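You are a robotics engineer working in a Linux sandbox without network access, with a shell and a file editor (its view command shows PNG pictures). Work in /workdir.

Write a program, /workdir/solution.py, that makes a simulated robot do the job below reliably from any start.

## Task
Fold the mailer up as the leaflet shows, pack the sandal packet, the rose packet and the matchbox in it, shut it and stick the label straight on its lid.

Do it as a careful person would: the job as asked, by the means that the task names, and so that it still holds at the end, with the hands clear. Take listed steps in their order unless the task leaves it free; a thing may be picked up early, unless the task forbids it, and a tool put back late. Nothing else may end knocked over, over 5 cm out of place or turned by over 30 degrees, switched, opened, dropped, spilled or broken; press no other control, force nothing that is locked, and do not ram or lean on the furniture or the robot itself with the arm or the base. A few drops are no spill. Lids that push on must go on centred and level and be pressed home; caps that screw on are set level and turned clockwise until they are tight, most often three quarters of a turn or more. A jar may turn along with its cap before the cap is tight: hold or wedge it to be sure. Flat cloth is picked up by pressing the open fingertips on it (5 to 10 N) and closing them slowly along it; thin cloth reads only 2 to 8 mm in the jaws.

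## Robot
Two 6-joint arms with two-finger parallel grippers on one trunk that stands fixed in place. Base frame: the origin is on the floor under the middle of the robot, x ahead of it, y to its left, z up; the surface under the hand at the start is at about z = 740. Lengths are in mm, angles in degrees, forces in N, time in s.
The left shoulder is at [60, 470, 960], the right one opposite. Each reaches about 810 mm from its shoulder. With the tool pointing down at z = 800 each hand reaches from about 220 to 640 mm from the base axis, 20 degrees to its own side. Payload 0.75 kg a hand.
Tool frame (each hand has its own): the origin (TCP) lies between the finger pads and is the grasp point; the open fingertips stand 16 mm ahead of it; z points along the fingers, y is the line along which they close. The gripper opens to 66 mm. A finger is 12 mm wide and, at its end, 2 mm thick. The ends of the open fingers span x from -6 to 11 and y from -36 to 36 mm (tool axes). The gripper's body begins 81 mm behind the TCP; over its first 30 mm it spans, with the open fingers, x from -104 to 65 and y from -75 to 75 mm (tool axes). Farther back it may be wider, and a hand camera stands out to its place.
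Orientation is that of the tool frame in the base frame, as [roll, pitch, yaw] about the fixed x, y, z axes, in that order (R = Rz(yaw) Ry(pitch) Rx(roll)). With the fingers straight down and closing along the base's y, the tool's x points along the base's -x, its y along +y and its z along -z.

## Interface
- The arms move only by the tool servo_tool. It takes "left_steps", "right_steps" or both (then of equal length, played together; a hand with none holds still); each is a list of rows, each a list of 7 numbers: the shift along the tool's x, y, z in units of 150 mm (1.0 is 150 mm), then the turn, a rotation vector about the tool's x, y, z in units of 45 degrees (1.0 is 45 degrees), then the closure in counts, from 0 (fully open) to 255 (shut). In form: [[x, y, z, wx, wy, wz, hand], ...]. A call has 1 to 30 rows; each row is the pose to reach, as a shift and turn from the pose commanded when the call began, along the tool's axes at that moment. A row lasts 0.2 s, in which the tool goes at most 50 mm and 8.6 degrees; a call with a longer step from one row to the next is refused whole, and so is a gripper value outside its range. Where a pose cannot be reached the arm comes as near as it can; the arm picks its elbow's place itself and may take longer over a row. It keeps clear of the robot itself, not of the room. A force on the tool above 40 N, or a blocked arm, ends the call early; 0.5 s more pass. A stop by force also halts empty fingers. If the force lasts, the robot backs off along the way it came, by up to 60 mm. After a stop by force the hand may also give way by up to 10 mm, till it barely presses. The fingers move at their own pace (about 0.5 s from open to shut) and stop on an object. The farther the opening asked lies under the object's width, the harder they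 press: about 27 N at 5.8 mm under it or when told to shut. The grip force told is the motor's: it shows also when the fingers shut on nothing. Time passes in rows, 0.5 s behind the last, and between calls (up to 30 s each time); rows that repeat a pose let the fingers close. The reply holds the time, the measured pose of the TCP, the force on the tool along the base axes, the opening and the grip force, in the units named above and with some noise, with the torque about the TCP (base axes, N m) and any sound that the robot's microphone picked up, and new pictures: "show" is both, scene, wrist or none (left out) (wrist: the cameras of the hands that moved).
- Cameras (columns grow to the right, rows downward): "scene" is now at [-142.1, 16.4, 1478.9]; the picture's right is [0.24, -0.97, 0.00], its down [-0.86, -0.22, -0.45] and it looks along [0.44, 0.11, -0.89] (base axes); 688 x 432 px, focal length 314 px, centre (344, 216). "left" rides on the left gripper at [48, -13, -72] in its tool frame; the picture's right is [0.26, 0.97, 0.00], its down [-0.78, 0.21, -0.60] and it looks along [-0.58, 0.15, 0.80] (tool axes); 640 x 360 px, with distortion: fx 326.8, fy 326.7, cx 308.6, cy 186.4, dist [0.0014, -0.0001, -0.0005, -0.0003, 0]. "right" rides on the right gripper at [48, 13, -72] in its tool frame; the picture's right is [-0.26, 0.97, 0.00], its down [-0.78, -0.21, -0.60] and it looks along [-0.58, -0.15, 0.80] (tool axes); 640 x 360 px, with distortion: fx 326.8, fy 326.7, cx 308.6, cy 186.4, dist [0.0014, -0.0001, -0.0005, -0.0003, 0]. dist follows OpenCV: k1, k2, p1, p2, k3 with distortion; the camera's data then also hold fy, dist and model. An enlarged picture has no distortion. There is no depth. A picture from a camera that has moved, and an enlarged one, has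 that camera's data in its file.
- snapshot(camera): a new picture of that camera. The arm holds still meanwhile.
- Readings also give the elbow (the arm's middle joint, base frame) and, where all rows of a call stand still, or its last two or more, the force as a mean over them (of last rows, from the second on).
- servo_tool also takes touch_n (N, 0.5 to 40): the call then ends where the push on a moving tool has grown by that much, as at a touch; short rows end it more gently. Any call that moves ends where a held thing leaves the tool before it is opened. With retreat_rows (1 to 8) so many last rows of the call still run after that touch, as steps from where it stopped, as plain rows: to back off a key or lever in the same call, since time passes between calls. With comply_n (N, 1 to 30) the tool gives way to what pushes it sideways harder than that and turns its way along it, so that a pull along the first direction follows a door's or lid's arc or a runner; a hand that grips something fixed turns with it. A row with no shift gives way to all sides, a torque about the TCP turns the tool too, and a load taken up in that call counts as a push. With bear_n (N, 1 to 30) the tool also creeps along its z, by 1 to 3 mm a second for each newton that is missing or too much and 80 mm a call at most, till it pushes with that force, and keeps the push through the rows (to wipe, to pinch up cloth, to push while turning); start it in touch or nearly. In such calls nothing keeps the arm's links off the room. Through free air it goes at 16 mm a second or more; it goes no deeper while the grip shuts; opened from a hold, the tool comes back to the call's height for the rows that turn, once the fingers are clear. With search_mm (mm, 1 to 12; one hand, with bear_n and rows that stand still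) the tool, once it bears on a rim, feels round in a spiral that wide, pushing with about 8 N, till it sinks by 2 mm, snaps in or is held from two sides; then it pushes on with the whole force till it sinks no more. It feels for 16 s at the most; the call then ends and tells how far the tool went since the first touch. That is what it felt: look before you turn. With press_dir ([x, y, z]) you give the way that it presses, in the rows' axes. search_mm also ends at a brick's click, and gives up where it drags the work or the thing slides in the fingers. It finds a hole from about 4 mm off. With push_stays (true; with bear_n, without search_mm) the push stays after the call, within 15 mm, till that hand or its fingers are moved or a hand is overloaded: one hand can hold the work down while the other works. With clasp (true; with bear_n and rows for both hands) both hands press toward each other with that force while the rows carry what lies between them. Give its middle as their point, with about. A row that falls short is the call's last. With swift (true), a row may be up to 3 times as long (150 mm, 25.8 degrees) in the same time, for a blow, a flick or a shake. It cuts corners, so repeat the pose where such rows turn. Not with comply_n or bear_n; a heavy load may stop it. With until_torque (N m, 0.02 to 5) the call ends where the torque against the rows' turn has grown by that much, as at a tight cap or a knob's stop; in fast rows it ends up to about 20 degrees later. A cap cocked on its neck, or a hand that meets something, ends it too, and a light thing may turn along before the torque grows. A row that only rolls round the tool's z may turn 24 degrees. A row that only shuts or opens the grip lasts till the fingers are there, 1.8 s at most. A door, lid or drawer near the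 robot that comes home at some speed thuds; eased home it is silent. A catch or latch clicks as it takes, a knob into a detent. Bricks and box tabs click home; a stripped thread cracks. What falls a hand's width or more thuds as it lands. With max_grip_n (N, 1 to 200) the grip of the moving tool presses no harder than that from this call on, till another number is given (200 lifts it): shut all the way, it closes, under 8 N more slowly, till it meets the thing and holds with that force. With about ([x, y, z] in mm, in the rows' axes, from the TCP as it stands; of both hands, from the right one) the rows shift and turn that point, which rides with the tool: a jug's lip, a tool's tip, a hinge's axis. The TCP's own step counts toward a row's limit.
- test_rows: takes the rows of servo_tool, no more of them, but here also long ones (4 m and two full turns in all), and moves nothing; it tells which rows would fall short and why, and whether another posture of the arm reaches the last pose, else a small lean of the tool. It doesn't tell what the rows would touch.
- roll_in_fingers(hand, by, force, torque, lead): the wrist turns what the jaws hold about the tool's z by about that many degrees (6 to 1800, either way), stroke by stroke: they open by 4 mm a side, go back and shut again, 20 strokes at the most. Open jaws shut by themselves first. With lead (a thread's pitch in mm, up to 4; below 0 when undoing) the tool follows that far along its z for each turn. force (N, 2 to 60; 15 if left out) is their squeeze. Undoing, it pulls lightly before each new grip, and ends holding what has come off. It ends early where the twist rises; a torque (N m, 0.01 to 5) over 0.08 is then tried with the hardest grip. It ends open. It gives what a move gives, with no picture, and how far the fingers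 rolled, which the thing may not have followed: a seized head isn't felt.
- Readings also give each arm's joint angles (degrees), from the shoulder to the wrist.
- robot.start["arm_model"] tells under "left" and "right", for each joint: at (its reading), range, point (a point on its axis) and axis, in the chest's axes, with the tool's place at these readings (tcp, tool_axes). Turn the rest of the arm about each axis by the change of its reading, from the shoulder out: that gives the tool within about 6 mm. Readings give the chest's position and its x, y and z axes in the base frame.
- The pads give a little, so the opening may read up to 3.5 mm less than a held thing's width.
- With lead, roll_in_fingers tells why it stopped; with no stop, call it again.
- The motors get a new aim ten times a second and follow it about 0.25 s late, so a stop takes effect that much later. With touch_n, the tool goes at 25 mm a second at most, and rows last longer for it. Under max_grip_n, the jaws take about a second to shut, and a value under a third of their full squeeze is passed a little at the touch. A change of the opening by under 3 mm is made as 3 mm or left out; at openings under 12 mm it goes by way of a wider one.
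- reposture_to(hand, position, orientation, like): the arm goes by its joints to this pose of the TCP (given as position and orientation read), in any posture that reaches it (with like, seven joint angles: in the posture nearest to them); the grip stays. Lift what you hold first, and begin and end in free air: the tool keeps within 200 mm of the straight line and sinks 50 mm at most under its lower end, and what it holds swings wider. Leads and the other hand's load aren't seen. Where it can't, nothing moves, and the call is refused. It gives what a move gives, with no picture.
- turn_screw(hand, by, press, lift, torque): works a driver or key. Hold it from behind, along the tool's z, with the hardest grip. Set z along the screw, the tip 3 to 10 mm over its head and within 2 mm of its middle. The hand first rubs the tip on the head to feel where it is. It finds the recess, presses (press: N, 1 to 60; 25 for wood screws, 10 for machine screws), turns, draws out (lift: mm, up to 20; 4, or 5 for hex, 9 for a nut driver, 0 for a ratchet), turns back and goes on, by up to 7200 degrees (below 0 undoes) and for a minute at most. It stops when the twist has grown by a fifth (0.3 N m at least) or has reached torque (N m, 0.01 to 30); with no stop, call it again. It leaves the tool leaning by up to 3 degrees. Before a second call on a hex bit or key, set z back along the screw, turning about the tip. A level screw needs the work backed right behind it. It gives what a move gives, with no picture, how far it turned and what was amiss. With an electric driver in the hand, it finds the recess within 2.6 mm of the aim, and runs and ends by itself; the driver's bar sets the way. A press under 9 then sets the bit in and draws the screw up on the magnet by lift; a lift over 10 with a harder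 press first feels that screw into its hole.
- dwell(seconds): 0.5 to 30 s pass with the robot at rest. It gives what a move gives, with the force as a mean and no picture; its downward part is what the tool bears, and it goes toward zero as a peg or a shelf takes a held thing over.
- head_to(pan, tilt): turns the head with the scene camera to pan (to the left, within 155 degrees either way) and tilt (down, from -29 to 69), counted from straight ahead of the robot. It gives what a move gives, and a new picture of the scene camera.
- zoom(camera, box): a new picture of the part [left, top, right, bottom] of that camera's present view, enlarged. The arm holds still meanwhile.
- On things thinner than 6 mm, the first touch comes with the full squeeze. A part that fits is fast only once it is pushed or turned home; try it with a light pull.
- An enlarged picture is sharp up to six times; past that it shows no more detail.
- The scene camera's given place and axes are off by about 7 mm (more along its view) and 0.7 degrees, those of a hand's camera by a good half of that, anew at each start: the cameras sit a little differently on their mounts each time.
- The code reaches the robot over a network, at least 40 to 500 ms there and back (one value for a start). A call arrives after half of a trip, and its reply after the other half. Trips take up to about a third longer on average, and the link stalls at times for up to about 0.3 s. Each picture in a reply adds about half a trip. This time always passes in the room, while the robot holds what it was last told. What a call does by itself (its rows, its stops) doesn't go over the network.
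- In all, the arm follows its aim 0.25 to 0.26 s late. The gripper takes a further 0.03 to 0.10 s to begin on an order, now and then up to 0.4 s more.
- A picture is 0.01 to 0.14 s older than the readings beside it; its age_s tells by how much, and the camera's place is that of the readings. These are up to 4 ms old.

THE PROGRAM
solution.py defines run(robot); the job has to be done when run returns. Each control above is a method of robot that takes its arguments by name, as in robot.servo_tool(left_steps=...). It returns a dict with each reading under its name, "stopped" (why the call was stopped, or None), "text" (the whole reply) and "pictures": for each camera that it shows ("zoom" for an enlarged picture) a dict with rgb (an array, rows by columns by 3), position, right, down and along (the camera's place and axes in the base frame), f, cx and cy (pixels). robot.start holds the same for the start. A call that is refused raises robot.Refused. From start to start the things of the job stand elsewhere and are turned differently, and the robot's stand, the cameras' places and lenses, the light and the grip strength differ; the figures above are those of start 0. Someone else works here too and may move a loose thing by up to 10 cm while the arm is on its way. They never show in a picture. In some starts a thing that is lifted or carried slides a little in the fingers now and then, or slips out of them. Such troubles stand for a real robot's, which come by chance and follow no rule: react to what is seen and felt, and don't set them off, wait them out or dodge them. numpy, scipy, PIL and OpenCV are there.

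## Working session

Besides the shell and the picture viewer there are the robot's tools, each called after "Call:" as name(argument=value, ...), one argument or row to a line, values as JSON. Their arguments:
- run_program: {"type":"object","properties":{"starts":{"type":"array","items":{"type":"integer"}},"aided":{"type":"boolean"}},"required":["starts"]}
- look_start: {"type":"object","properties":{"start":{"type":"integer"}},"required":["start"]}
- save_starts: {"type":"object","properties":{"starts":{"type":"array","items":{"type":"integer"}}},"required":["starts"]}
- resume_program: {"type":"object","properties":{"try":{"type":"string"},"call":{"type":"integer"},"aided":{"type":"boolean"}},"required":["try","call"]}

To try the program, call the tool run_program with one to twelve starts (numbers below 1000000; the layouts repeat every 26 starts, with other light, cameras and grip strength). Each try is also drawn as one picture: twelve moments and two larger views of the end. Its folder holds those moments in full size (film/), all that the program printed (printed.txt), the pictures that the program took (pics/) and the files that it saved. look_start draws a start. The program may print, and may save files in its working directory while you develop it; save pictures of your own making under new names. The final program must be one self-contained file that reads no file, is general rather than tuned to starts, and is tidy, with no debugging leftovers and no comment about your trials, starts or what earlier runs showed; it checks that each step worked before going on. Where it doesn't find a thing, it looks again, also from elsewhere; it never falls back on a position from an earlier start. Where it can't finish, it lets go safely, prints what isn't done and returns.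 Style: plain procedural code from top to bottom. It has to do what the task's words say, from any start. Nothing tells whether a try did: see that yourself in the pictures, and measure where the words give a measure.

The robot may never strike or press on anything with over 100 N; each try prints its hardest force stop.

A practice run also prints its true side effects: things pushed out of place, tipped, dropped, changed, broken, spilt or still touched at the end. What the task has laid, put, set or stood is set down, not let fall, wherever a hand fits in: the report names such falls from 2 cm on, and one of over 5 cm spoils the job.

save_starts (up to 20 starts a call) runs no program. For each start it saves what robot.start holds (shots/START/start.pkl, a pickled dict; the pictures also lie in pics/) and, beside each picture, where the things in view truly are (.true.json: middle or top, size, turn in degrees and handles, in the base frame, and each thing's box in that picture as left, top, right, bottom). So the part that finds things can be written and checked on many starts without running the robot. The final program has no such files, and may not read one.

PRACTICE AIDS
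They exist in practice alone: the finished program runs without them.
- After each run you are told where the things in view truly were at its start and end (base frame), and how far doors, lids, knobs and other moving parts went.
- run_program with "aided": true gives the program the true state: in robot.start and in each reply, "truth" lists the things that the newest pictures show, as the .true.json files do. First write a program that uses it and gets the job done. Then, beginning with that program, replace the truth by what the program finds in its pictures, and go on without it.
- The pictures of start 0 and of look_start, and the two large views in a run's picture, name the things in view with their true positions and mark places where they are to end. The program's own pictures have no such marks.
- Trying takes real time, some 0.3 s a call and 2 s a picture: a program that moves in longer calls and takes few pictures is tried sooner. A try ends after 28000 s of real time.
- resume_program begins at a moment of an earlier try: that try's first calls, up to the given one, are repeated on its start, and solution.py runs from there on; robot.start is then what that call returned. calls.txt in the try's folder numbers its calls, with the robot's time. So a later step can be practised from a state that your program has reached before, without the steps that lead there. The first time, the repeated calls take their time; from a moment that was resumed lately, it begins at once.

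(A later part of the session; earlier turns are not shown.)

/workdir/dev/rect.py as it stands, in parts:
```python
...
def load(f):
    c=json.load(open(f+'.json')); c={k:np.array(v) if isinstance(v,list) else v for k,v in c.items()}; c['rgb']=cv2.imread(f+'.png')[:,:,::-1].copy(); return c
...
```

Call:
run_program(
  starts=[1,7],
  aided=true,
)

```text
start 1: the program ran to its end; ended at 161 s after 71 calls; force stops 0; side effects: none; picture: runs/005_start1/film.png
truly, at the start (base frame, mm): mailer middle [351.0, -5.0, 741.0], turned -79.0 degrees; sandal packet middle [302.0, -263.0, 751.0], turned 172.0 degrees; mailer inside top [354.0, -5.0, 742.0], turned -79.0 degrees; rose packet middle [577.0, -246.0, 751.0], turned 127.0 degrees; matchbox middle [412.0, -234.0, 748.0], turned 70.0 degrees; label middle [487.0, 286.0, 815.0], turned -90.0 degrees; mailer left outer wall middle [329.0, 103.0, 741.0], turned to -0.0 degrees (shut 90.0, open 0.0); mailer left wall top middle [324.0, 128.0, 741.0], turned to -0.0 degrees (shut 90.0, open 0.0); mailer left back ear middle [402.0, 112.0, 741.0], turned to 0.0 degrees (shut 90.0, open 0.0); mailer left front ear middle [258.0, 84.0, 741.0], turned to -0.0 degrees (shut 90.0, open 0.0); mailer left inner wall middle [319.0, 154.0, 741.0], turned to 0.0 degrees (shut 90.0, open 0.0); mailer back wall middle [424.0, 9.0, 741.0], turned to -0.0 degrees (shut 90.0, open 0.0); mailer front wall middle [277.0, -20.0, 741.0], turned to 0.0 degrees (shut 90.0, open 0.0); mailer left lid wing middle [480.0, 117.0, 741.0], turned to 0.0 degrees (shut 90.0, open 0.0); mailer lid middle [497.0, 23.0, 741.0], turned to -0.0 degrees (shut 90.0, open 0.0); mailer right outer wall middle [372.0, -113.0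, 741.0], turned to -0.0 degrees (shut 90.0, open 0.0)
truly, at the end (base frame, mm): mailer middle [351.0, -5.0, 741.0], turned -79.0 degrees; sandal packet middle [302.0, -263.0, 751.0], turned 172.0 degrees; mailer inside top [354.0, -5.0, 742.0], turned -79.0 degrees; rose packet middle [577.0, -246.0, 751.0], turned 127.0 degrees; matchbox middle [412.0, -234.0, 748.0], turned 70.0 degrees; label middle [487.0, 286.0, 815.0], turned -90.0 degrees; mailer right front ear middle [299.0, -123.0, 741.0], turned to -0.0 degrees (shut 90.0, open 0.0); mailer front wall middle [277.0, -20.0, 741.0], turned to 0.0 degrees (shut 90.0, open 0.0); mailer right outer wall middle [372.0, -113.0, 741.0], turned to -0.0 degrees (shut 90.0, open 0.0); mailer right wall top middle [377.0, -139.0, 741.0], turned to -0.0 degrees (shut 90.0, open 0.0); mailer right inner wall middle [382.0, -164.0, 741.0], turned to 0.0 degrees (shut 90.0, open 0.0); mailer right back ear middle [443.0, -95.0, 741.0], turned to 0.0 degrees (shut 90.0, open 0.0); mailer back wall middle [424.0, 9.0, 741.0], turned to -0.0 degrees (shut 90.0, open 0.0); mailer left front ear middle [258.0, 84.0, 741.0], turned to -0.0 degrees (shut 90.0, open 0.0); mailer left outer wall middle [329.0, 103.0, 741.0], turned to -0.0 degrees (shut 90.0, open 0.0); green pot middle [330.0, -360.0, 762.0], turned -90.0 degrees
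truly, parts that move: mailer left outer wall turns from 90 (shut) to 0 (open) degrees: -0 at the start, -0 to -0 on the way, -0 at the end; mailer left wall top turns from 90 (shut) to 0 (open) degrees: -0 at the start, -0 to -0 on the way, -0 at the end; mailer left back ear turns from 90 (shut) to 0 (open) degrees: 0 at the start, 0 to 0 on the way, 0 at the end; mailer left front ear turns from 90 (shut) to 0 (open) degrees: -0 at the start, -0 to -0 on the way, -0 at the end; mailer left inner wall turns from 90 (shut) to 0 (open) degrees: 0 at the start, 0 to 0 on the way, 0 at the end; mailer back wall turns from 90 (shut) to 0 (open) degrees: -0 at the start, -0 to -0 on the way, -0 at the end; mailer front wall turns from 90 (shut) to 0 (open) degrees: 0 at the start, 0 to 0 on the way, 0 at the end; mailer left lid wing turns from 90 (shut) to 0 (open) degrees: 0 at the start, 0 to 0 on the way, 0 at the end
/workdir/runs/005_start1

start 7: the program ran to its end; ended at 144 s after 71 calls; force stops 1, the hardest at 48 N; side effects: none; picture: runs/005_start7/film.png
truly, at the start (base frame, mm): mailer middle [372.0, 41.0, 741.0], turned -100.0 degrees; sandal packet middle [483.0, -224.0, 751.0], turned -105.0 degrees; mailer inside top [376.0, 40.0, 742.0], turned -100.0 degrees; rose packet middle [542.0, -129.0, 751.0], turned 152.0 degrees; matchbox middle [354.0, -236.0, 748.0], turned 0.0 degrees; label middle [436.0, 347.0, 815.0], turned -108.0 degrees; mailer left front ear middle [317.0, 157.0, 741.0], turned to -0.0 degrees (shut 90.0, open 0.0); mailer left outer wall middle [391.0, 149.0, 741.0], turned to -0.0 degrees (shut 90.0, open 0.0); mailer front wall middle [299.0, 53.0, 741.0], turned to 0.0 degrees (shut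 90.0, open 0.0); mailer left wall top middle [395.0, 175.0, 741.0], turned to -0.0 degrees (shut 90.0, open 0.0); mailer left inner wall middle [399.0, 201.0, 741.0], turned to 0.0 degrees (shut 90.0, open 0.0); mailer right inner wall middle [345.0, -119.0, 741.0], turned to 0.0 degrees (shut 90.0, open 0.0); mailer left back ear middle [462.0, 133.0, 741.0], turned to 0.0 degrees (shut 90.0, open 0.0); mailer right wall top middle [350.0, -93.0, 741.0], turned to -0.0 degrees (shut 90.0, open 0.0); mailer back wall middle [446.0, 28.0, 741.0], turned to -0.0 degrees (shut 90.0, open 0.0); mailer right outer wall middle [354.0, -67.0, 741.0], turned to -0.0 degrees (shut 90.0, open 0.0)
truly, at the end (base frame, mm): mailer middle [372.0, 41.0, 741.0], turned -100.0 degrees; sandal packet middle [483.0, -224.0, 751.0], turned -105.0 degrees; mailer inside top [376.0, 40.0, 742.0], turned -100.0 degrees; rose packet middle [542.0, -129.0, 751.0], turned 152.0 degrees; matchbox middle [354.0, -236.0, 748.0], turned 0.0 degrees; label middle [436.0, 347.0, 815.0], turned -108.0 degrees; mailer right wall top middle [350.0, -93.0, 741.0], turned to -0.0 degrees (shut 90.0, open 0.0); mailer right outer wall middle [354.0, -67.0, 741.0], turned to -0.0 degrees (shut 90.0, open 0.0); mailer right front ear middle [282.0, -51.0, 741.0], turned to -0.0 degrees (shut 90.0, open 0.0); mailer right inner wall middle [345.0, -119.0, 741.0], turned to 0.0 degrees (shut 90.0, open 0.0); mailer right back ear middle [427.0, -75.0, 741.0], turned to 0.0 degrees (shut 90.0, open 0.0); mailer front wall middle [299.0, 53.0, 741.0], turned to 0.0 degrees (shut 90.0, open 0.0); mailer back wall middle [446.0, 28.0, 741.0], turned to -0.0 degrees (shut 90.0, open 0.0); mailer right lid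 wing middle [505.0, -78.0, 741.0], turned to 0.0 degrees (shut 90.0, open 0.0); green pot middle [280.0, -310.0, 762.0], turned -90.0 degrees; mailer lid middle [519.0, 16.0, 741.0], turned to -0.0 degrees (shut 90.0, open 0.0)
truly, parts that move: mailer left front ear turns from 90 (shut) to 0 (open) degrees: -0 at the start, -0 to -0 on the way, -0 at the end; mailer left outer wall turns from 90 (shut) to 0 (open) degrees: -0 at the start, -0 to -0 on the way, -0 at the end; mailer front wall turns from 90 (shut) to 0 (open) degrees: 0 at the start, 0 to 0 on the way, 0 at the end; mailer left wall top turns from 90 (shut) to 0 (open) degrees: -0 at the start, -0 to -0 on the way, -0 at the end; mailer left inner wall turns from 90 (shut) to 0 (open) degrees: 0 at the start, 0 to 0 on the way, 0 at the end; mailer right inner wall turns from 90 (shut) to 0 (open) degrees: 0 at the start, 0 to 0 on the way, 0 at the end; mailer left back ear turns from 90 (shut) to 0 (open) degrees: 0 at the start, 0 to 0 on the way, 0 at the end; mailer right wall top turns from 90 (shut) to 0 (open) degrees: -0 at the start, -0 to -0 on the way, -0 at the end
/workdir/runs/005_start7
```

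```bash
cd /workdir; ls runs runs/005*; df -h . | tail -1
```

```text
runs:
003_start9
004_start9
005_start1
005_start7

runs/005_start1:
calls.txt
film
film.png
log.pkl
pics
printed.txt
solution.py

runs/005_start7:
calls.txt
film
film.png
log.pkl
pics
printed.txt
solution.py
/dev/vda        252G  1.7G   80G   2% /
```

```bash
cd /workdir && cat > dev/cal0.py <<'E'
import pickle, numpy as np, cv2, sys
from scipy.spatial.transform import Rotation as Rot
from scipy.optimize import least_squares
from scipy.ndimage import map_coordinates
HALF=[(11.2,-99),(83.3,-99),(83.3,-97.5),(105.5,-96),(130.3,-82),(130.3,-57),(127,-53.3),(133.8,-52),(133.8,-49.3),(185,-46.2),(185,-9.5),(187.3,-9),(187.3,9),(185,9.5),(185,46.2),(133.8,49.3),(133.8,52),(127,53.3),(130.3,57),(130.3,82),(105.5,96),(83.3,97.5),(80,100),(90,104),(100,113),(109,126),(117.5,143),(117.5,180.5),(78,194),(78,198),(73.2,198),(73.2,223),(71,232),(65,238.5),(55,241.3)]
OUT=np.array(HALF+[(-x,y) for x,y in HALF[::-1]]+[(-9,-92),(-4,-88.5),(4,-88.5),(9,-92)],float)
def samples(poly,step=4,minlen=9):
    P=[];N=[];I=[]
    for i,(a,b) in enumerate(zip(poly,np.roll(poly,-1,0))):
        L=np.linalg.norm(b-a)
        if L<minlen: continue
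        d=(b-a)/L
        for t in np.linspace(3,L-3,max(2,int(L/step))): P.append(a+d*t);N.append([d[1],-d[0]]);I.append(i)
    return np.array(P),np.array(N),np.array(I)
def project(c,P):
    d=(P-c['p'])@c['R']; x=d[...,0]/d[...,2]; y=d[...,1]/d[...,2]
    k=c.get('dist')
    if k is not None:
        r=x*x+y*y; s=1+k[0]*r+k[1]*r*r
        x,y=x*s+2*k[2]*x*y+k[3]*(r+2*x*x),y*s+k[2]*(r+2*y*y)+2*k[3]*x*y
    return np.stack([c['cx']+c['f']*x,c['cy']+c.get('fy',c['f'])*y],-1)
def cam(pic):
    c=dict(pic); R=np.stack([pic['right'],pic['down'],pic['along']],1); c['R']=Rot.from_matrix(R).as_matrix(); c['p']=np.array(pic['position'],float); return c
def moved(c,x,piv):
    Q=Rot.from_rotvec(x[3:]/300).as_matrix(); return dict(c,R=Q@c['R'],p=piv+Q@(c['p']-piv)+x[:3])
def fit(c,M,yaw,off=-.5,ranges=(30,16,8,4,3)):
    Rm=Rot.from_euler('z',yaw,degrees=True).as_matrix()
    P2,N2,I=samples(OUT)
    im=cv2.GaussianBlur(c['rgb'].astype(np.float32),(0,0),.7)
    br=(im[...,0]-im[...,2]); S=im.sum(2)+20; ch=br/S
    H,W=ch.shape
    for rg in ranges:
        N=np.c_[N2,0*I]@Rm.T; P=np.c_[P2,0*I]@Rm.T+[M[0],M[1],741.5]
        P[((c['p']-P)*N).sum(1)>0,2]=740.4
        T=np.cross(N,[0,0,1.])
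        u=project(c,P)+off; t=project(c,P+T)+off-u; t/=np.linalg.norm(t,axis=1)[:,None]; n=np.c_[t[:,1],-t[:,0]]
        n*=np.sign(((project(c,P+N)+off-u)*n).sum(1))[:,None]
        ss=np.arange(-rg-3,rg+3.01,.5); U=u[:,None]+ss[None,:,None]*n[:,None]
        g=lambda a:map_coordinates(a,[U[...,1],U[...,0]],order=1,cval=np.nan)
        C=g(ch);B=g(br)
        k=6
        sc=np.minimum(C[:,:-2*k]-.06,-.02-C[:,2*k:]); d=(B[:,k-2:-k-2]-B[:,k+2:-k+2]); d=np.where(sc>0,d,0); d=np.nan_to_num(d)
        j=d.argmax(1); ok=d.max(1)>5
        w=np.clip(d-.6*d.max(1,keepdims=True),0,None)*(abs(np.arange(d.shape[1])[None]-j[:,None])<5)
        s=(w*ss[k:-k]).sum(1)/(w.sum(1)+1e-9)
        tg=u+s[:,None]*n
        if ok.sum()<20: return c,99,0,None
        f=lambda x:((project(moved(c,x,c['p']),P[ok])+off-tg[ok])*n[ok]).sum(1)
        r=least_squares(lambda x:np.r_[f(x),x*.02],np.zeros(6),loss='cauchy',f_scale=max(.5,rg/6))
        res=f(r.x); 
        mm=res/((project(c,P+N)+off-u)*n).sum(1)[ok]
        c=moved(c,r.x,c['p'])
    return c,np.median(abs(res)),ok.sum(),(I[ok],mm,tg[ok])
if __name__=='__main__':
  for run in sys.argv[1:]:
    log=pickle.load(open(f'runs/{run}/log.pkl','rb'))
    m=[t for t in log[0]['truth'] if t['name']=='mailer'][0]
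    out=[];E={}
    for i,r in enumerate(log):
        if r.get('stopped'): print(i,r['stopped'],r['left_position'],r['right_position'])
        for h in ('left','right','zoom'):
            if h in r.get('pictures',{}) and i>0 and (h!='zoom' or i==3) and (h=='zoom' or r[h+'_opening']>60):
                c0=cam(r['pictures'][h]); c,e,n,x=fit(c0,m['centre'],m['yaw'])
                print(i,h,'res %.2f n %d'%(e,n),np.round(c['p']-c0['p'],1),np.round(np.degrees(Rot.from_matrix(c['R']@c0['R'].T).as_rotvec()),1))
                if e<.4 and n>80:
                    if h!='zoom': out.append((i,h,np.array(r[h+'_joint angles']),c0['p'],c0['R'],c['p'],c['R'],n))
                    for a,b in zip(x[0],x[1]): E.setdefault(a,[]).append(b)
    pickle.dump(out,open(f'runs/{run}/pnp.pkl','wb'))
    print([(tuple(OUT[k].tolist()),round(float(np.median(v)),1)) for k,v in sorted(E.items())])
E
python3 dev/cal0.py 005_start1
```

```text
3 zoom res 0.17 n 307 [ 2.  -4.5 -3.3] [0.  0.4 0.2]
4 left res 0.12 n 154 [-3.6  6.1 -1.9] [ 0.2  1.2 -2.1]
5 left res 0.15 n 172 [ 8.1  9.9 -2. ] [-2.   1.4 -2.5]
7 left res 0.16 n 173 [ 8.5 10.3  0.8] [ 0.8  1.3 -1.2]
8 left res 0.14 n 172 [10.4  0.4 -2.2] [-1.6  0.7 -2.1]
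10 left res 0.13 n 148 [ 1.6 -2.3 -0.8] [ 0.2  0.8 -1.8]
11 left res 0.17 n 221 [10.4  5.3 -3.2] [-1.8  2.  -2.2]
13 left res 0.13 n 164 [ 5.8  8.5 -3.9] [-2.8 -0.3 -1.4]
14 left res 0.12 n 141 [-1.8  3.8 -2.9] [ 0.7  0.7 -1.6]
16 left res 0.15 n 215 [ 9.2  6.4 -3.9] [-2.1 -0.1 -1.4]
17 left res 0.15 n 137 [ 3.2 -2.6  2.7] [-0.6  0.2 -1.8]
19 left res 0.14 n 124 [ 2.3 -2.5  2.1] [-0.6  0.3 -1.8]
20 left res 0.14 n 121 [ 2.7 -2.6  2.4] [-0.5  0.2 -1.8]
22 left res 0.14 n 118 [ 2.6 -2.4  2.3] [-0.5  0.2 -1.8]
23 left res 0.18 n 129 [ 9.5 -4.1  0.8] [-2.8  0.7 -3.2]
25 left res 0.19 n 203 [-0.7 -1.1 -5.2] [ 1.5  1.3 -1.7]
26 left res 0.14 n 133 [ 7.1 -2.2  0.6] [ 0.1  0.7 -1.5]
28 left res 0.13 n 123 [ 9.3  2.2 -3.9] [-2.3  1.2 -2.4]
29 left res 0.14 n 170 [ 1.1  0.5 -3.1] [ 1.3  0.1 -0.7]
31 left res 0.14 n 172 [ 0.1 -0.2 -2.9] [ 1.2 -0.  -1. ]
32 left res 0.14 n 223 [ 2.5  2.  -7.3] [ 2.2  0.3 -0.1]
34 left res 0.15 n 147 [ 8.8 -0.9 -1.5] [ 1.7  2.2 -1. ]
35 left res 0.16 n 238 [ 6.4 -3.5 -5.4] [ 1.5  2.4 -1.8]
38 right res 0.14 n 202 [-3.8  6.4 -0.7] [ 0.7 -0.9  3.4]
39 right res 0.14 n 197 [-3.7  6.5 -0.8] [ 0.7 -1.   3.4]
41 right res 0.13 n 171 [-3.9  6.9 -0.6] [ 0.6 -1.1  3.4]
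42 right res 0.16 n 170 [-4.   6.9 -0.9] [ 0.6 -1.2  3.4]
44 right res 0.15 n 169 [-4.1  6.9 -0.9] [ 0.5 -1.2  3.4]
45 right res 0.10 n 207 [-6.5  7.3 -1.1] [-1.1 -0.1  4. ]
47 right res 0.11 n 118 [-4.3  7.2 -0.7] [-0.1 -1.1  3.9]
48 right res 0.11 n 73 [-10.8   7.4  -1.5] [-2.  -1.9  3.5]
50 right res 0.12 n 208 [-2.6  2.5  0.5] [-0.7 -2.   2.5]
51 right res 0.11 n 202 [-3.1  6.2  1.2] [-0.8 -0.6  3.3]
53 right res 0.10 n 222 [-2.9  4.6  1.9] [-1.  -1.6  3. ]
54 right res 0.11 n 205 [-4.   1.9  1.4] [-2.2 -2.   2.2]
56 right res 0.13 n 217 [-3.1  4.5  1.9] [-1.3 -1.7  2.9]
57 right res 0.14 n 230 [-9.2  5.4 -3. ] [-2.7 -0.6  2.7]
59 right res 0.10 n 204 [-3.8  3.2  1.5] [-1.7 -2.1  2.4]
60 right res 0.14 n 194 [-5.7  3.   2.7] [-2.1 -2.4  1.8]
62 right res 0.15 n 216 [-5.8  3.3  2.3] [-1.9 -2.4  2. ]
63 right res 0.11 n 162 [-2.5  4.7  1.9] [-0.5 -2.6  2.9]
65 right res 0.10 n 141 [-2.3  5.3 -0.7] [ 0.6 -2.2  2.9]
66 right res 0.16 n 154 [-3.6  5.3  1.6] [-0.6 -2.4  3.1]
68 right res 0.11 n 116 [-0.8  3.8 -0.3] [-0.6 -2.6  3.1]
69 right res 0.16 n 233 [-7.   6.7  1.9] [-1.2 -1.1  3.2]
[((11.2, -99.0), -0.0), ((83.3, -97.5), -0.1), ((105.5, -96.0), 0.1), ((130.3, -82.0), -0.0), ((133.8, -49.3), 0.2), ((185.0, -46.2), -0.1), ((187.3, -9.0), 0.6), ((185.0, 9.5), -0.2), ((185.0, 46.2), 0.2), ((130.3, 57.0), -0.1), ((130.3, 82.0), 0.1), ((105.5, 96.0), -0.0), ((80.0, 100.0), 1.3), ((90.0, 104.0), 1.1), ((100.0, 113.0), 0.9), ((109.0, 126.0), 0.4), ((117.5, 143.0), 0.0), ((117.5, 180.5), -0.0), ((73.2, 198.0), -0.3), ((73.2, 223.0), 0.6), ((65.0, 238.5), 0.9), ((55.0, 241.3), -0.1), ((-55.0, 241.3), 0.8), ((-71.0, 232.0), 0.6), ((-73.2, 223.0), -0.2), ((-78.0, 194.0), 0.1), ((-117.5, 180.5), -0.0), ((-117.5, 143.0), 0.3), ((-109.0, 126.0), 0.8), ((-100.0, 113.0), 1.0), ((-90.0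, 104.0), 1.4), ((-83.3, 97.5), -0.0), ((-105.5, 96.0), 0.1), ((-130.3, 82.0), -0.1), ((-133.8, 49.3), 0.2), ((-185.0, 46.2), -0.2), ((-187.3, 9.0), 0.5), ((-185.0, -9.5), -0.2), ((-185.0, -46.2), 0.1), ((-130.3, -57.0), -0.1), ((-130.3, -82.0), 0.0), ((-105.5, -96.0), -0.2), ((-83.3, -99.0), 0.0)]
```

```bash
cd /workdir && python3 dev/cal0.py 005_start7 | awk '{print}' | grep -v res | cut -c1-200; cat > dev/cal1.py <<'E'
import pickle, numpy as np, sys
from scipy.spatial.transform import Rotation as Rot
from scipy.optimize import least_squares
np.set_printoptions(precision=2,suppress=True,linewidth=160)
J=[0,1,3,4,5,6]
def fk(m,q):
    R=np.eye(3);t=np.zeros(3); ax=[];pt=[]
    for k,j in enumerate(J):
        a=np.array(m['axis'][j]);a/=np.linalg.norm(a);p=np.array(m['point'][j])
        ax.append(R@a);pt.append(R@p+t+[0,0,960])
        Q=Rot.from_rotvec(a*np.radians(q[k]-m['at'][j])).as_matrix()
        t=t+R@(p-Q@p);R=R@Q
    return R@m['tcp']+t+[0,0,960],R@Rot.from_matrix(np.array(m['tool_axes']).T).as_matrix(),np.array(ax),np.array(pt)
for run in sys.argv[1:]:
    log=pickle.load(open(f'runs/{run}/log.pkl','rb')); D=pickle.load(open(f'runs/{run}/pnp.pkl','rb'))
    for h in ('left','right'):
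        m=log[0]['arm_model'][h]; d=[x for x in D if x[1]==h]
        e=[fk(m,x[2][J])[0]-log[x[0]][h+'_position'] for x in d]; print(run,h,len(d),'fk err',np.abs(e).max(0))
        pre=[]
        for i,_,q,p0,R0,p,R,n in d:
            tp,tR,ax,pt=fk(m,q[J])
            mass=[(1,(pt[1]+pt[2])/2,.8),(2,(pt[2]+pt[3])/2,.35),(3,(pt[3]+pt[4])/2,.4),(4,pt[5],.2),(5,tp-tR[:,2]*120,.65)]
            tau=np.array([sum(np.cross(c-pt[k],[0,0,-9.81*mm])@ax[k]/1000 for l,c,mm in mass if l>=k) for k in range(6)])
            k=i-1
            while h+'_position' not in log[k]: k-=1
            dq=(q-np.array(log[k][h+'_joint angles']))[J]
            pre.append((q[J],tp,tR,tau,dq,p0,R0,p,R,np.array(log[i][h+'_position'])))
        for mode in ('off','off+flex','off+flex+back','off+flex+scale','off+flex+back+scale'):
            def res(x):
                o=[]
                for q,tp,tR,tau,dq,p0,R0,p,R,tr in pre:
                    qq=q+x[:6]
                    if 'flex' in mode: qq=qq+x[12:18]*tau
                    if 'back' in mode: qq=qq+x[18:24]*np.tanh(tau/.05)*np.array([0,1,1,1,1,1])+x[24:30]*np.tanh(dq)
                    if 'scale' in mode: qq=qq+x[30:36]*q/100
                    a,A,_,_=fk(m,qq)
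                    cp=a+A@(tR.T@(p0-tr)+x[6:9]); cR=A@Rot.from_rotvec(np.radians(x[9:12])).as_matrix()@tR.T@R0
                    W=Rot.from_euler('z',x[38],degrees=True).as_matrix(); c=np.array([360,0,740])
                    pp=W@(p-c)+c+[x[36],x[37],0]; RR=W@R
                    # error at the tip
                    rel=R0.T@(tr-p0)
                    o.append(np.r_[cp+cR@rel-pp-RR@rel,np.degrees(Rot.from_matrix(cR@RR.T).as_rotvec())*3])
                return np.array(o)
            pr=np.r_[[3]*6,[4]*3,[.5]*3,[3]*6,[2]*12,[2]*6,.5,.5,.3]
            r=least_squares(lambda x:np.r_[res(x).ravel()/.5,x/pr],np.zeros(39))
            x=r.x; e=res(x)
            print(' ',mode,'rms',np.sqrt((e**2).mean(0))/[1,1,1,3,3,3],'off',x[:6],'cam',x[6:12])
            for nm,sl in (('flex',slice(12,18)),('back',slice(18,30)),('scale',slice(30,36))):
                if nm in mode: print('      ',nm,x[sl])
E
python3 dev/cal1.py 005_start1 005_start7
```

```text
60 stopped in row 4 (right hand): the force on the tool passed its limit at 48 N (the readings are from after the stop) (hand on the other arm); the commanded pose is now the measured one [329.4, -68.
[((11.2, -99.0), -0.0), ((83.3, -97.5), -0.1), ((105.5, -96.0), 0.1), ((130.3, -82.0), -0.0), ((133.8, -49.3), 0.1), ((185.0, -46.2), -0.1), ((187.3, -9.0), 0.6), ((185.0, 9.5), -0.2), ((185.0, 46.2),
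005_start1 left 22 fk err [0.56 0.69 0.67]
  off rms [0.51 0.44 0.72 0.09 0.08 0.08] off [-0.93 -0.09  0.11  2.1   0.17 -3.51] cam [ 3.51  5.3   0.99 -0.19 -0.11 -0.  ]
  off+flex rms [0.48 0.43 0.67 0.1  0.08 0.08] off [-0.92  0.24 -0.23  2.12  0.17 -3.52] cam [ 3.64  5.28  1.09 -0.17 -0.07  0.01]
       flex [-0.   -0.04  0.08  0.13  0.2   0.01]
  off+flex+back rms [0.47 0.37 0.66 0.1  0.08 0.08] off [-0.93  0.2  -0.15  2.13  0.14 -3.54] cam [ 3.71  5.35  1.04 -0.18 -0.04  0.01]
       flex [-0.   -0.05  0.08  0.19  0.84  0.01]
       back [-0.    0.09 -0.07 -0.02 -0.09  0.11 -0.01  0.02  0.01  0.    0.05  0.01]
  off+flex+scale rms [0.45 0.43 0.55 0.1  0.07 0.11] off [-0.99 -0.13  1.31  2.12  0.36 -3.5 ] cam [ 3.52  5.27  1.05 -0.16 -0.07  0.01]
       flex [-0.    0.05 -0.18  0.47  0.11  0.03]
       scale [ 0.11 -1.21 -0.62  0.36 -0.39 -0.01]
  off+flex+back+scale rms [0.45 0.36 0.53 0.1  0.08 0.11] off [-1.04 -0.15  1.01  2.15  0.33 -3.54] cam [ 3.48  5.36  1.16 -0.17 -0.07  0.01]
       flex [ 0.    0.06 -0.22  0.47  0.77  0.03]
       back [ 0.   -0.07  0.45  0.02 -0.1   0.3  -0.01  0.01  0.01 -0.03  0.05  0.01]
       scale [ 0.19 -1.28 -0.63  0.44 -0.4  -0.02]
005_start1 right 21 fk err [0.39 0.6  0.62]
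  off rms [0.71 0.36 0.64 0.07 0.07 0.09] off [ 0.85  0.05  0.07 -0.93 -1.56 -2.26] cam [-1.23  2.49 -0.56 -0.25 -0.3  -0.13]
  off+flex rms [0.68 0.37 0.62 0.08 0.07 0.08] off [ 0.85  0.25 -0.12 -0.93 -1.54 -2.29] cam [-1.22  2.45 -0.54 -0.24 -0.3  -0.12]
       flex [-0.   -0.04  0.04  0.17 -0.05 -0.  ]
  off+flex+back rms [0.62 0.36 0.48 0.09 0.09 0.08] off [ 0.87  0.29 -0.34 -0.94 -1.56 -2.28] cam [-1.07  2.38 -0.61 -0.24 -0.3  -0.11]
       flex [-0.   -0.07  0.15 -0.11  0.23 -0.  ]
       back [-0.    0.13 -0.15  0.05 -0.1  -0.01 -0.04  0.08  0.01 -0.02 -0.01 -0.01]
  off+flex+scale rms [0.62 0.39 0.57 0.07 0.06 0.09] off [ 0.64  0.62 -0.8  -0.93 -1.56 -2.22] cam [-1.57  2.32  0.18 -0.25 -0.34 -0.1 ]
       flex [ 0.   -0.15  0.12  0.26 -0.02  0.01]
       scale [0.55 1.83 0.43 0.06 0.32 0.11]
  off+flex+back+scale rms [0.55 0.38 0.46 0.09 0.07 0.09] off [ 0.64  0.41 -0.56 -0.93 -1.57 -2.21] cam [-1.46  2.24  0.07 -0.25 -0.33 -0.1 ]
       flex [-0.   -0.15  0.16 -0.22  0.25  0.  ]
       back [ 0.    0.18 -0.25  0.09 -0.09  0.04 -0.05  0.06  0.   -0.05 -0.01 -0.01]
       scale [0.6  1.34 0.33 0.15 0.29 0.12]
005_start7 left 22 fk err [0.48 0.48 0.62]
  off rms [0.4  0.39 0.4  0.08 0.08 0.05] off [ 0.24  0.05 -0.04  0.31 -1.05 -5.86] cam [ 3.37  0.27 -0.35  0.53  0.43  0.14]
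  off+flex rms [0.39 0.36 0.4  0.1  0.08 0.05] off [ 0.25  0.02 -0.44  0.29 -1.08 -5.84] cam [ 3.47  0.28 -0.26  0.54  0.42  0.14]
       flex [ 0.   -0.    0.14  0.15 -0.2  -0.01]
  off+flex+back rms [0.38 0.32 0.38 0.11 0.09 0.05] off [ 0.24  0.03 -0.24  0.29 -1.07 -5.85] cam [ 3.4   0.3  -0.22  0.54  0.42  0.14]
       flex [ 0.   -0.01  0.12  0.23 -0.38 -0.02]
       back [-0.    0.01 -0.11 -0.02  0.04 -0.15  0.01  0.01 -0.01  0.    0.03  0.  ]
  off+flex+scale rms [0.38 0.34 0.39 0.1  0.08 0.07] off [ 0.09  0.2   0.3   0.29 -0.94 -5.88] cam [3.26 0.35 0.34 0.54 0.42 0.14]
       flex [ 0.   -0.05  0.06  0.12 -0.22 -0.01]
       scale [ 0.29  0.11 -0.4  -0.06 -0.18 -0.02]
  off+flex+back+scale rms [0.37 0.32 0.38 0.11 0.08 0.07] off [ 0.09  0.19  0.16  0.29 -0.88 -5.89] cam [3.23 0.35 0.38 0.53 0.41 0.14]
       flex [-0.   -0.07  0.08  0.14 -0.43 -0.01]
       back [-0.    0.09  0.07 -0.    0.03 -0.08  0.01  0.01  0.01 -0.02  0.02  0.01]
       scale [ 0.28  0.16 -0.39 -0.03 -0.26 -0.03]
005_start7 right 19 fk err [0.58 0.44 0.59]
  off rms [0.95 0.71 0.64 0.16 0.13 0.09] off [-1.2  -0.35  0.49  3.48 -0.13 -2.09] cam [-3.95  1.26  1.2   0.31  0.28 -0.09]
  off+flex rms [0.94 0.7  0.65 0.15 0.1  0.08] off [-1.24 -0.64  0.55  3.62 -0.13 -2.13] cam [-4.07  1.22  1.32  0.32  0.28 -0.09]
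       flex [-0.    0.04  0.01  0.45 -0.16 -0.06]
  off+flex+back rms [0.91 0.72 0.63 0.14 0.11 0.07] off [-1.24 -0.46  0.45  3.68 -0.16 -2.12] cam [-4.13  1.24  1.29  0.33  0.26 -0.09]
       flex [ 0.    0.04 -0.01  0.2  -0.44 -0.05]
       back [ 0.   -0.21  0.2   0.15  0.05 -0.44 -0.01 -0.02 -0.02 -0.01  0.    0.  ]
  off+flex+scale rms [0.82 0.72 0.59 0.14 0.11 0.06] off [-1.01  0.62 -1.3   3.62 -0.45 -2.09] cam [-3.93  1.44  0.73  0.33  0.25 -0.09]
       flex [ 0.   -0.2   0.38  1.27 -0.33  0.01]
       scale [-0.51  2.32  0.44  0.88  0.31  0.06]
  off+flex+back+scale rms [0.78 0.75 0.55 0.14 0.1  0.07] off [-0.93  0.45 -0.96  3.68 -0.51 -2.09] cam [-3.97  1.48  0.6   0.35  0.23 -0.09]
       flex [-0.   -0.21  0.39  1.03 -0.39  0.  ]
       back [-0.    0.2  -0.43  0.13 -0.01 -0.    0.02 -0.03 -0.03 -0.   -0.01 -0.04]
       scale [-0.69  2.45  0.5   0.82  0.35  0.06]
```

```bash
cd /workdir
python3 - <<'E'
import pickle,numpy as np
log=pickle.load(open('runs/005_start7/log.pkl','rb'))
for i in (59,60): print(log[i]['text'][:1200] if i==60 else log[i]['right_joint angles'],'\n')
print(log[60].keys())
log=pickle.load(open('runs/005_start1/log.pkl','rb'))
for i in (19,39): print(log[i]['stopped'],log[i]['text'][:700],'\n')
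for r in log[4:]:
    if 'cmd' in r:
        h=[k for k in r['pictures']][0]; print(h,np.round(np.array(r[h+'_position'])-r['cmd'][h][0],1),r[h+'_joint angles'],r[h+'_wrist_force'])
E
```

```text
[38.3, 0.5, 0.0, 107.6, 39.4, 86.5, -29.5] 

clock: 123.6
left_position: [329.4, -68.4, 1021.9]
left_orientation: [179.8, -28.0, -5.8]
left_wrist_force: [1.0, -0.4, -1.0]
left_ft_torque: [0.03, -0.02, -0.04]
left_opening: 0.0
left_grasp_force: 26.3
left_joint angles: [71.6, 54.8, 0.0, 12.9, -25.6, 98.9, -121.3]
left_elbow: [148.2, 204.9, 1084.0]
right_position: [255.2, -170.7, 1015.4]
right_orientation: [140.4, -4.5, -123.6]
right_wrist_force: [7.7, 4.1, 2.6]
right_ft_torque: [-0.03, 0.02, 0.13]
right_opening: 66.1
right_grasp_force: 0.4
right_joint angles: [37.8, 8.0, 0.0, 97.5, 35.8, 92.7, -21.2]
right_elbow: [140.1, -407.9, 1248.9]
right hand out of reach, approached as far as the arm can: row 3 (row 3: the arm would meet the other arm; short by 13.0 mm and 4.0 degrees)
right joints allow a turn about the tool's z of: [190.0, -150.0]
chest position: [-0.0, 0.0, 960.0]
chest axes: [[1.0, 0.0001, 0.0], [-0.0001, 1.0, 0.0], [0.0, 0.0, 1.0]]
head pan, tilt: [0.0, 50.1]
stops so far: 1, the hardest at 48 N
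stopped in row 4 (right hand): the force on the tool passed its limit at 48 N (the readings are from after the stop) (hand on the other arm); the commanded pose is now the measured one 

dict_keys(['stopped', 'text', 'clock', 'left_position', 'left_orientation', 'left_wrist_force', 'left_ft_torque', 'left_opening', 'left_grasp_force', 'left_joint angles', 'left_elbow', 'right_position', 'right_orientation', 'right_wrist_force', 'right_ft_torque', 'right_opening', 'right_grasp_force', 'right_joint angles', 'right_elbow', 'right hand out of reach, approached as far as the arm can', "right joints allow a turn about the tool's z of", 'chest position', 'chest axes', 'head pan, tilt', 'stops so far', 'stopped in row 4 (right hand)', 'truth', 'pictures', 'cmd'])
None clock: 49.8
left_position: [401.6, 9.5, 925.3]
left_orientation: [165.7, -27.0, -35.2]
left_wrist_force: [2.1, -0.7, 2.1]
left_ft_torque: [0.08, 0.32, 0.14]
left_opening: 66.0
left_grasp_force: 0.1
left_joint angles: [51.1, 27.7, 0.0, 81.8, 10.2, 41.2, -173.5]
left_elbow: [181.1, 319.9, 1197.9]
left hand out of reach, approached as far as the arm can: row 1 (row 1: joint 6 at its end (1 is at the shoulder); short by 6.0 mm and 4.0 degrees)
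right_position: [299.3, -400.6, 1049.2]
right_orientation: [179.5, -0.3, -180.0]
right_wrist_force: [1.2, 0.2, 0.4]
right_ft_torque: [-0.06, 0.01, 0.0]
right_opening: 66.0
right_grasp_force: 0.0
right_joint angles: [15.7, -20.6, 0.0, 113.0, 0.6, 87.8, 15.6 

None clock: 91.1
left_position: [272.3, -106.3, 1045.5]
left_orientation: [-170.0, -38.2, -28.4]
left_wrist_force: [-1.1, 5.5, -0.3]
left_ft_torque: [-0.11, -0.11, -0.03]
left_opening: 0.0
left_grasp_force: 23.9
left_joint angles: [80.8, 53.9, 0.0, 14.3, -36.3, 94.0, -132.6]
left_elbow: [103.8, 195.9, 1089.1]
right_position: [300.4, -188.5, 921.6]
right_orientation: [-165.8, 4.6, -139.9]
right_wrist_force: [-4.0, -5.8, -0.2]
right_ft_torque: [-0.26, 0.06, -0.05]
right_opening: 66.0
right_grasp_force: 0.1
right_joint angles: [57.5, 7.6, 0.0, 109.1, -16.6, 64.2, 25.3]
right_elbow: [112.8, -387.2, 1250.1]
right hand out of reach, approached as far as the arm can: row 1 (row 1: the arm would meet the 

left [0.1 2.1 2. ] [67.6, 34.3, 0.0, 73.9, -7.0, 54.3, 119.6] [-5.1, 12.0, -0.8]
left [-1.7 -0.6  1.8] [49.6, 44.5, 0.0, 55.0, 8.7, 88.0, -22.0] [-6.9, 8.7, -0.2]
left [ 1.8 -0.3 -5.3] [61.6, 24.2, 0.0, 104.4, -36.0, 45.2, 3.4] [5.5, -9.6, -3.2]
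left [-1.6  0.4  2.4] [39.5, 28.1, 0.0, 84.0, 6.5, 58.4, -104.0] [-8.9, 7.5, -0.5]
left [ 9.5 53.9 -7.5] [53.5, 28.7, 0.0, 82.6, -6.4, 40.2, -173.6] [-4.0, 3.8, 1.0]
left [-83.   56.7 -24.1] [46.8, 31.1, 0.0, 77.5, -1.8, 81.9, -57.4] [3.9, -4.9, 0.6]
left [-91.4  47.3 -27.7] [34.6, 29.8, 0.0, 91.7, 34.4, 69.6, -29.9] [10.2, -7.0, -3.0]
left [ 21.2 -59.2  40.5] [71.6, 30.0, 0.0, 82.7, -14.5, 39.3, 142.6] [-2.7, 11.5, -0.4]
left [-127.6   46.7  -23.7] [36.5, 22.7, 0.0, 106.3, 27.4, 52.7, -62.5] [-4.6, 3.2, 1.7]
left [ 19.3  59.6 -10. ] [49.6, 27.7, 0.0, 81.9, 12.6, 41.7, -173.5] [-6.8, 8.0, 1.2]
left [120.5 -22.9  63.7] [51.1, 27.7, 0.0, 81.8, 10.2, 41.2, -173.5] [2.1, -0.7, 2.1]
left [46.4 34.3 38.4] [51.1, 27.7, 0.0, 82.8, 10.3, 39.9, -173.5] [4.9, -6.9, 1.7]
left [ 33.6 -10.9  43.1] [51.2, 27.7, 0.0, 82.9, 10.1, 39.8, -173.5] [1.6, -2.5, -0.5]
left [157.3 139.2  26.7] [39.1, 67.2, 0.0, 15.1, 19.0, 103.7, -122.4] [2.2, -1.9, 0.9]
left [ -76.2 -239.7   80.8] [75.6, 38.5, 0.0, 64.5, -30.8, 57.0, -173.9] [5.0, -18.4, -2.0]
left [  8.8 156.7  -5. ] [51.8, 20.4, 0.0, 100.3, -13.5, 36.6, -116.0] [7.8, -9.4, -2.7]
left [ 31.2 140.8  11.7] [45.0, 37.1, 0.0, 62.5, 8.9, 85.8, -81.1] [-6.3, 6.2, -0.6]
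left [ -90.5 -102.2   48.1] [69.7, 18.4, 0.0, 102.7, -48.1, 23.0, -158.8] [3.9, -11.3, -3.1]
left [-46.9 -77.7  32.5] [66.8, 18.0, 0.0, 102.6, -31.9, 20.9, -173.6] [0.0, -1.2, -6.9]
left [-101.1 -206.    49.6] [81.1, 27.5, 0.0, 92.7, -71.8, 39.5, -154.6] [-0.4, 10.0, 1.6]
left [90.7 46.9 76.7] [67.8, 30.9, 0.0, 78.2, -51.1, 65.9, -85.4] [-4.4, 10.6, -1.4]
left [136.2 -32.5 105.3] [66.9, 39.9, 0.0, 54.5, -40.4, 75.8, -128.8] [-6.4, 15.3, -2.6]
left [ -28.1 -506.6   -4.7] [80.9, 53.7, 0.0, 14.8, -36.3, 93.8, -132.5] [-1.2, 8.2, -0.1]
right [  -3.7 -139.3   83.2] [57.7, 7.5, 0.0, 109.2, -16.9, 64.5, 25.3] [-4.2, -7.3, 0.4]
right [ -64.5 -210.4   66.2] [57.5, 7.6, 0.0, 109.1, -16.6, 64.2, 25.3] [-4.0, -5.8, -0.2]
right [-130.  -109.7   35.3] [57.5, 7.6, 0.0, 109.1, -16.7, 63.7, 28.1] [-2.1, -2.8, -0.6]
right [-113.2  -94.    70.1] [57.5, 7.6, 0.0, 109.1, -16.7, 63.7, 28.1] [-2.1, -3.7, 0.8]
right [-130.6 -190.8   16.4] [57.5, 7.6, 0.0, 109.1, -16.7, 63.7, 28.1] [-2.8, -2.3, 0.9]
right [  42.9 -326.3   28.7] [39.2, -12.5, 0.0, 146.5, -83.0, 15.1, 13.0] [6.0, 7.2, -1.5]
right [ -90.6 -258.     5.7] [54.6, -7.7, 0.0, 138.8, -48.1, 25.1, 43.8] [-2.8, -5.5, 0.7]
right [-48.5 -11.2 118.7] [57.5, 3.3, 0.0, 117.2, -61.5, 34.1, 171.5] [-8.1, -17.5, -8.8]
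right [ 133.2 -420.3   69.2] [6.9, 2.2, 0.0, 107.2, 19.2, 67.6, -81.9] [-7.1, -0.7, -1.3]
right [  56.4 -214.4   99.3] [44.7, -5.3, 0.0, 110.8, -30.7, 58.5, -61.5] [5.5, 5.6, -0.3]
right [ 105.7 -345.3   82. ] [23.3, -6.3, 0.0, 118.5, -2.4, 43.3, -84.9] [3.6, 0.6, 2.6]
right [  52.9 -369.9   55.4] [20.1, -4.9, 0.0, 137.3, 45.6, 11.8, -129.7] [0.4, -0.7, 3.8]
right [  99.2 -340.5   73.7] [24.2, -14.0, 0.0, 123.9, -5.6, 39.8, -82.6] [2.4, -0.3, -4.6]
right [ -26.8 -177.1   81.5] [42.0, -21.1, 0.0, 143.4, -123.1, 7.9, -72.2] [3.7, 5.2, -0.3]
right [  68.1 -337.1   69.9] [22.0, -5.8, 0.0, 133.5, 25.6, 15.4, -113.5] [-5.9, -1.5, 0.3]
right [  91.3 -231.   105.5] [28.0, -6.3, 0.0, 130.5, 23.3, 8.4, -173.9] [0.7, 2.4, -4.7]
right [  76.3 -136.1   86.1] [29.6, -6.7, 0.0, 128.5, 14.4, 11.2, -173.7] [0.5, 1.4, -5.1]
right [  13.7 -293.   -20. ] [37.1, -14.2, 0.0, 146.5, 10.4, 15.3, -19.5] [6.6, 5.6, -1.8]
right [ -87.3 -163.9   24.9] [48.1, 12.4, 0.0, 103.8, 3.5, 53.1, 32.4] [-6.3, -6.6, -1.0]
right [  57.6 -286.4   -1.9] [33.6, -6.3, 0.0, 144.5, 3.7, 7.7, -25.8] [6.3, 5.2, -2.6]
right [  -7.9 -346.3   22.3] [36.0, -5.1, 0.0, 146.1, 15.7, 1.2, -30.4] [0.7, -0.7, 4.0]
right [  39.6 -101.2  116. ] [48.0, 7.5, 0.0, 107.7, -38.7, 40.3, -118.3] [-5.8, -7.0, -1.3]
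right [197.  233.6 205.2] [45.4, 30.3, 0.0, 16.2, -29.6, 96.4, -95.4] [-5.1, -4.8, -4.6]
```

```bash
cd /workdir && python3 - <<'E'
import pickle,numpy as np,cv2
log=pickle.load(open('runs/005_start1/log.pkl','rb'))
print([('truth' in r, len(r.get('truth',[]))) for r in log[:8]])
log=pickle.load(open('runs/005_start7/log.pkl','rb'))
ims=[]
for h in ('left','right'):
    A=np.array([r['pictures'][h]['rgb'] for r in log[3:] if h in r.get('pictures',{}) and r[h+'_opening']>60]).astype(float)
    m=A.mean(0); m=(m/255)**.55*255
    im=cv2.resize(m[:,:,::-1].astype(np.uint8),None,fx=2.5,fy=2.5,interpolation=cv2.INTER_CUBIC)
    ims.append(im[100:800])
cv2.imwrite('view/a.png',np.vstack(ims))
E
```

```text
[(True, 16), (True, 16), (True, 16), (True, 16), (True, 16), (True, 16), (True, 16), (True, 16)]
```

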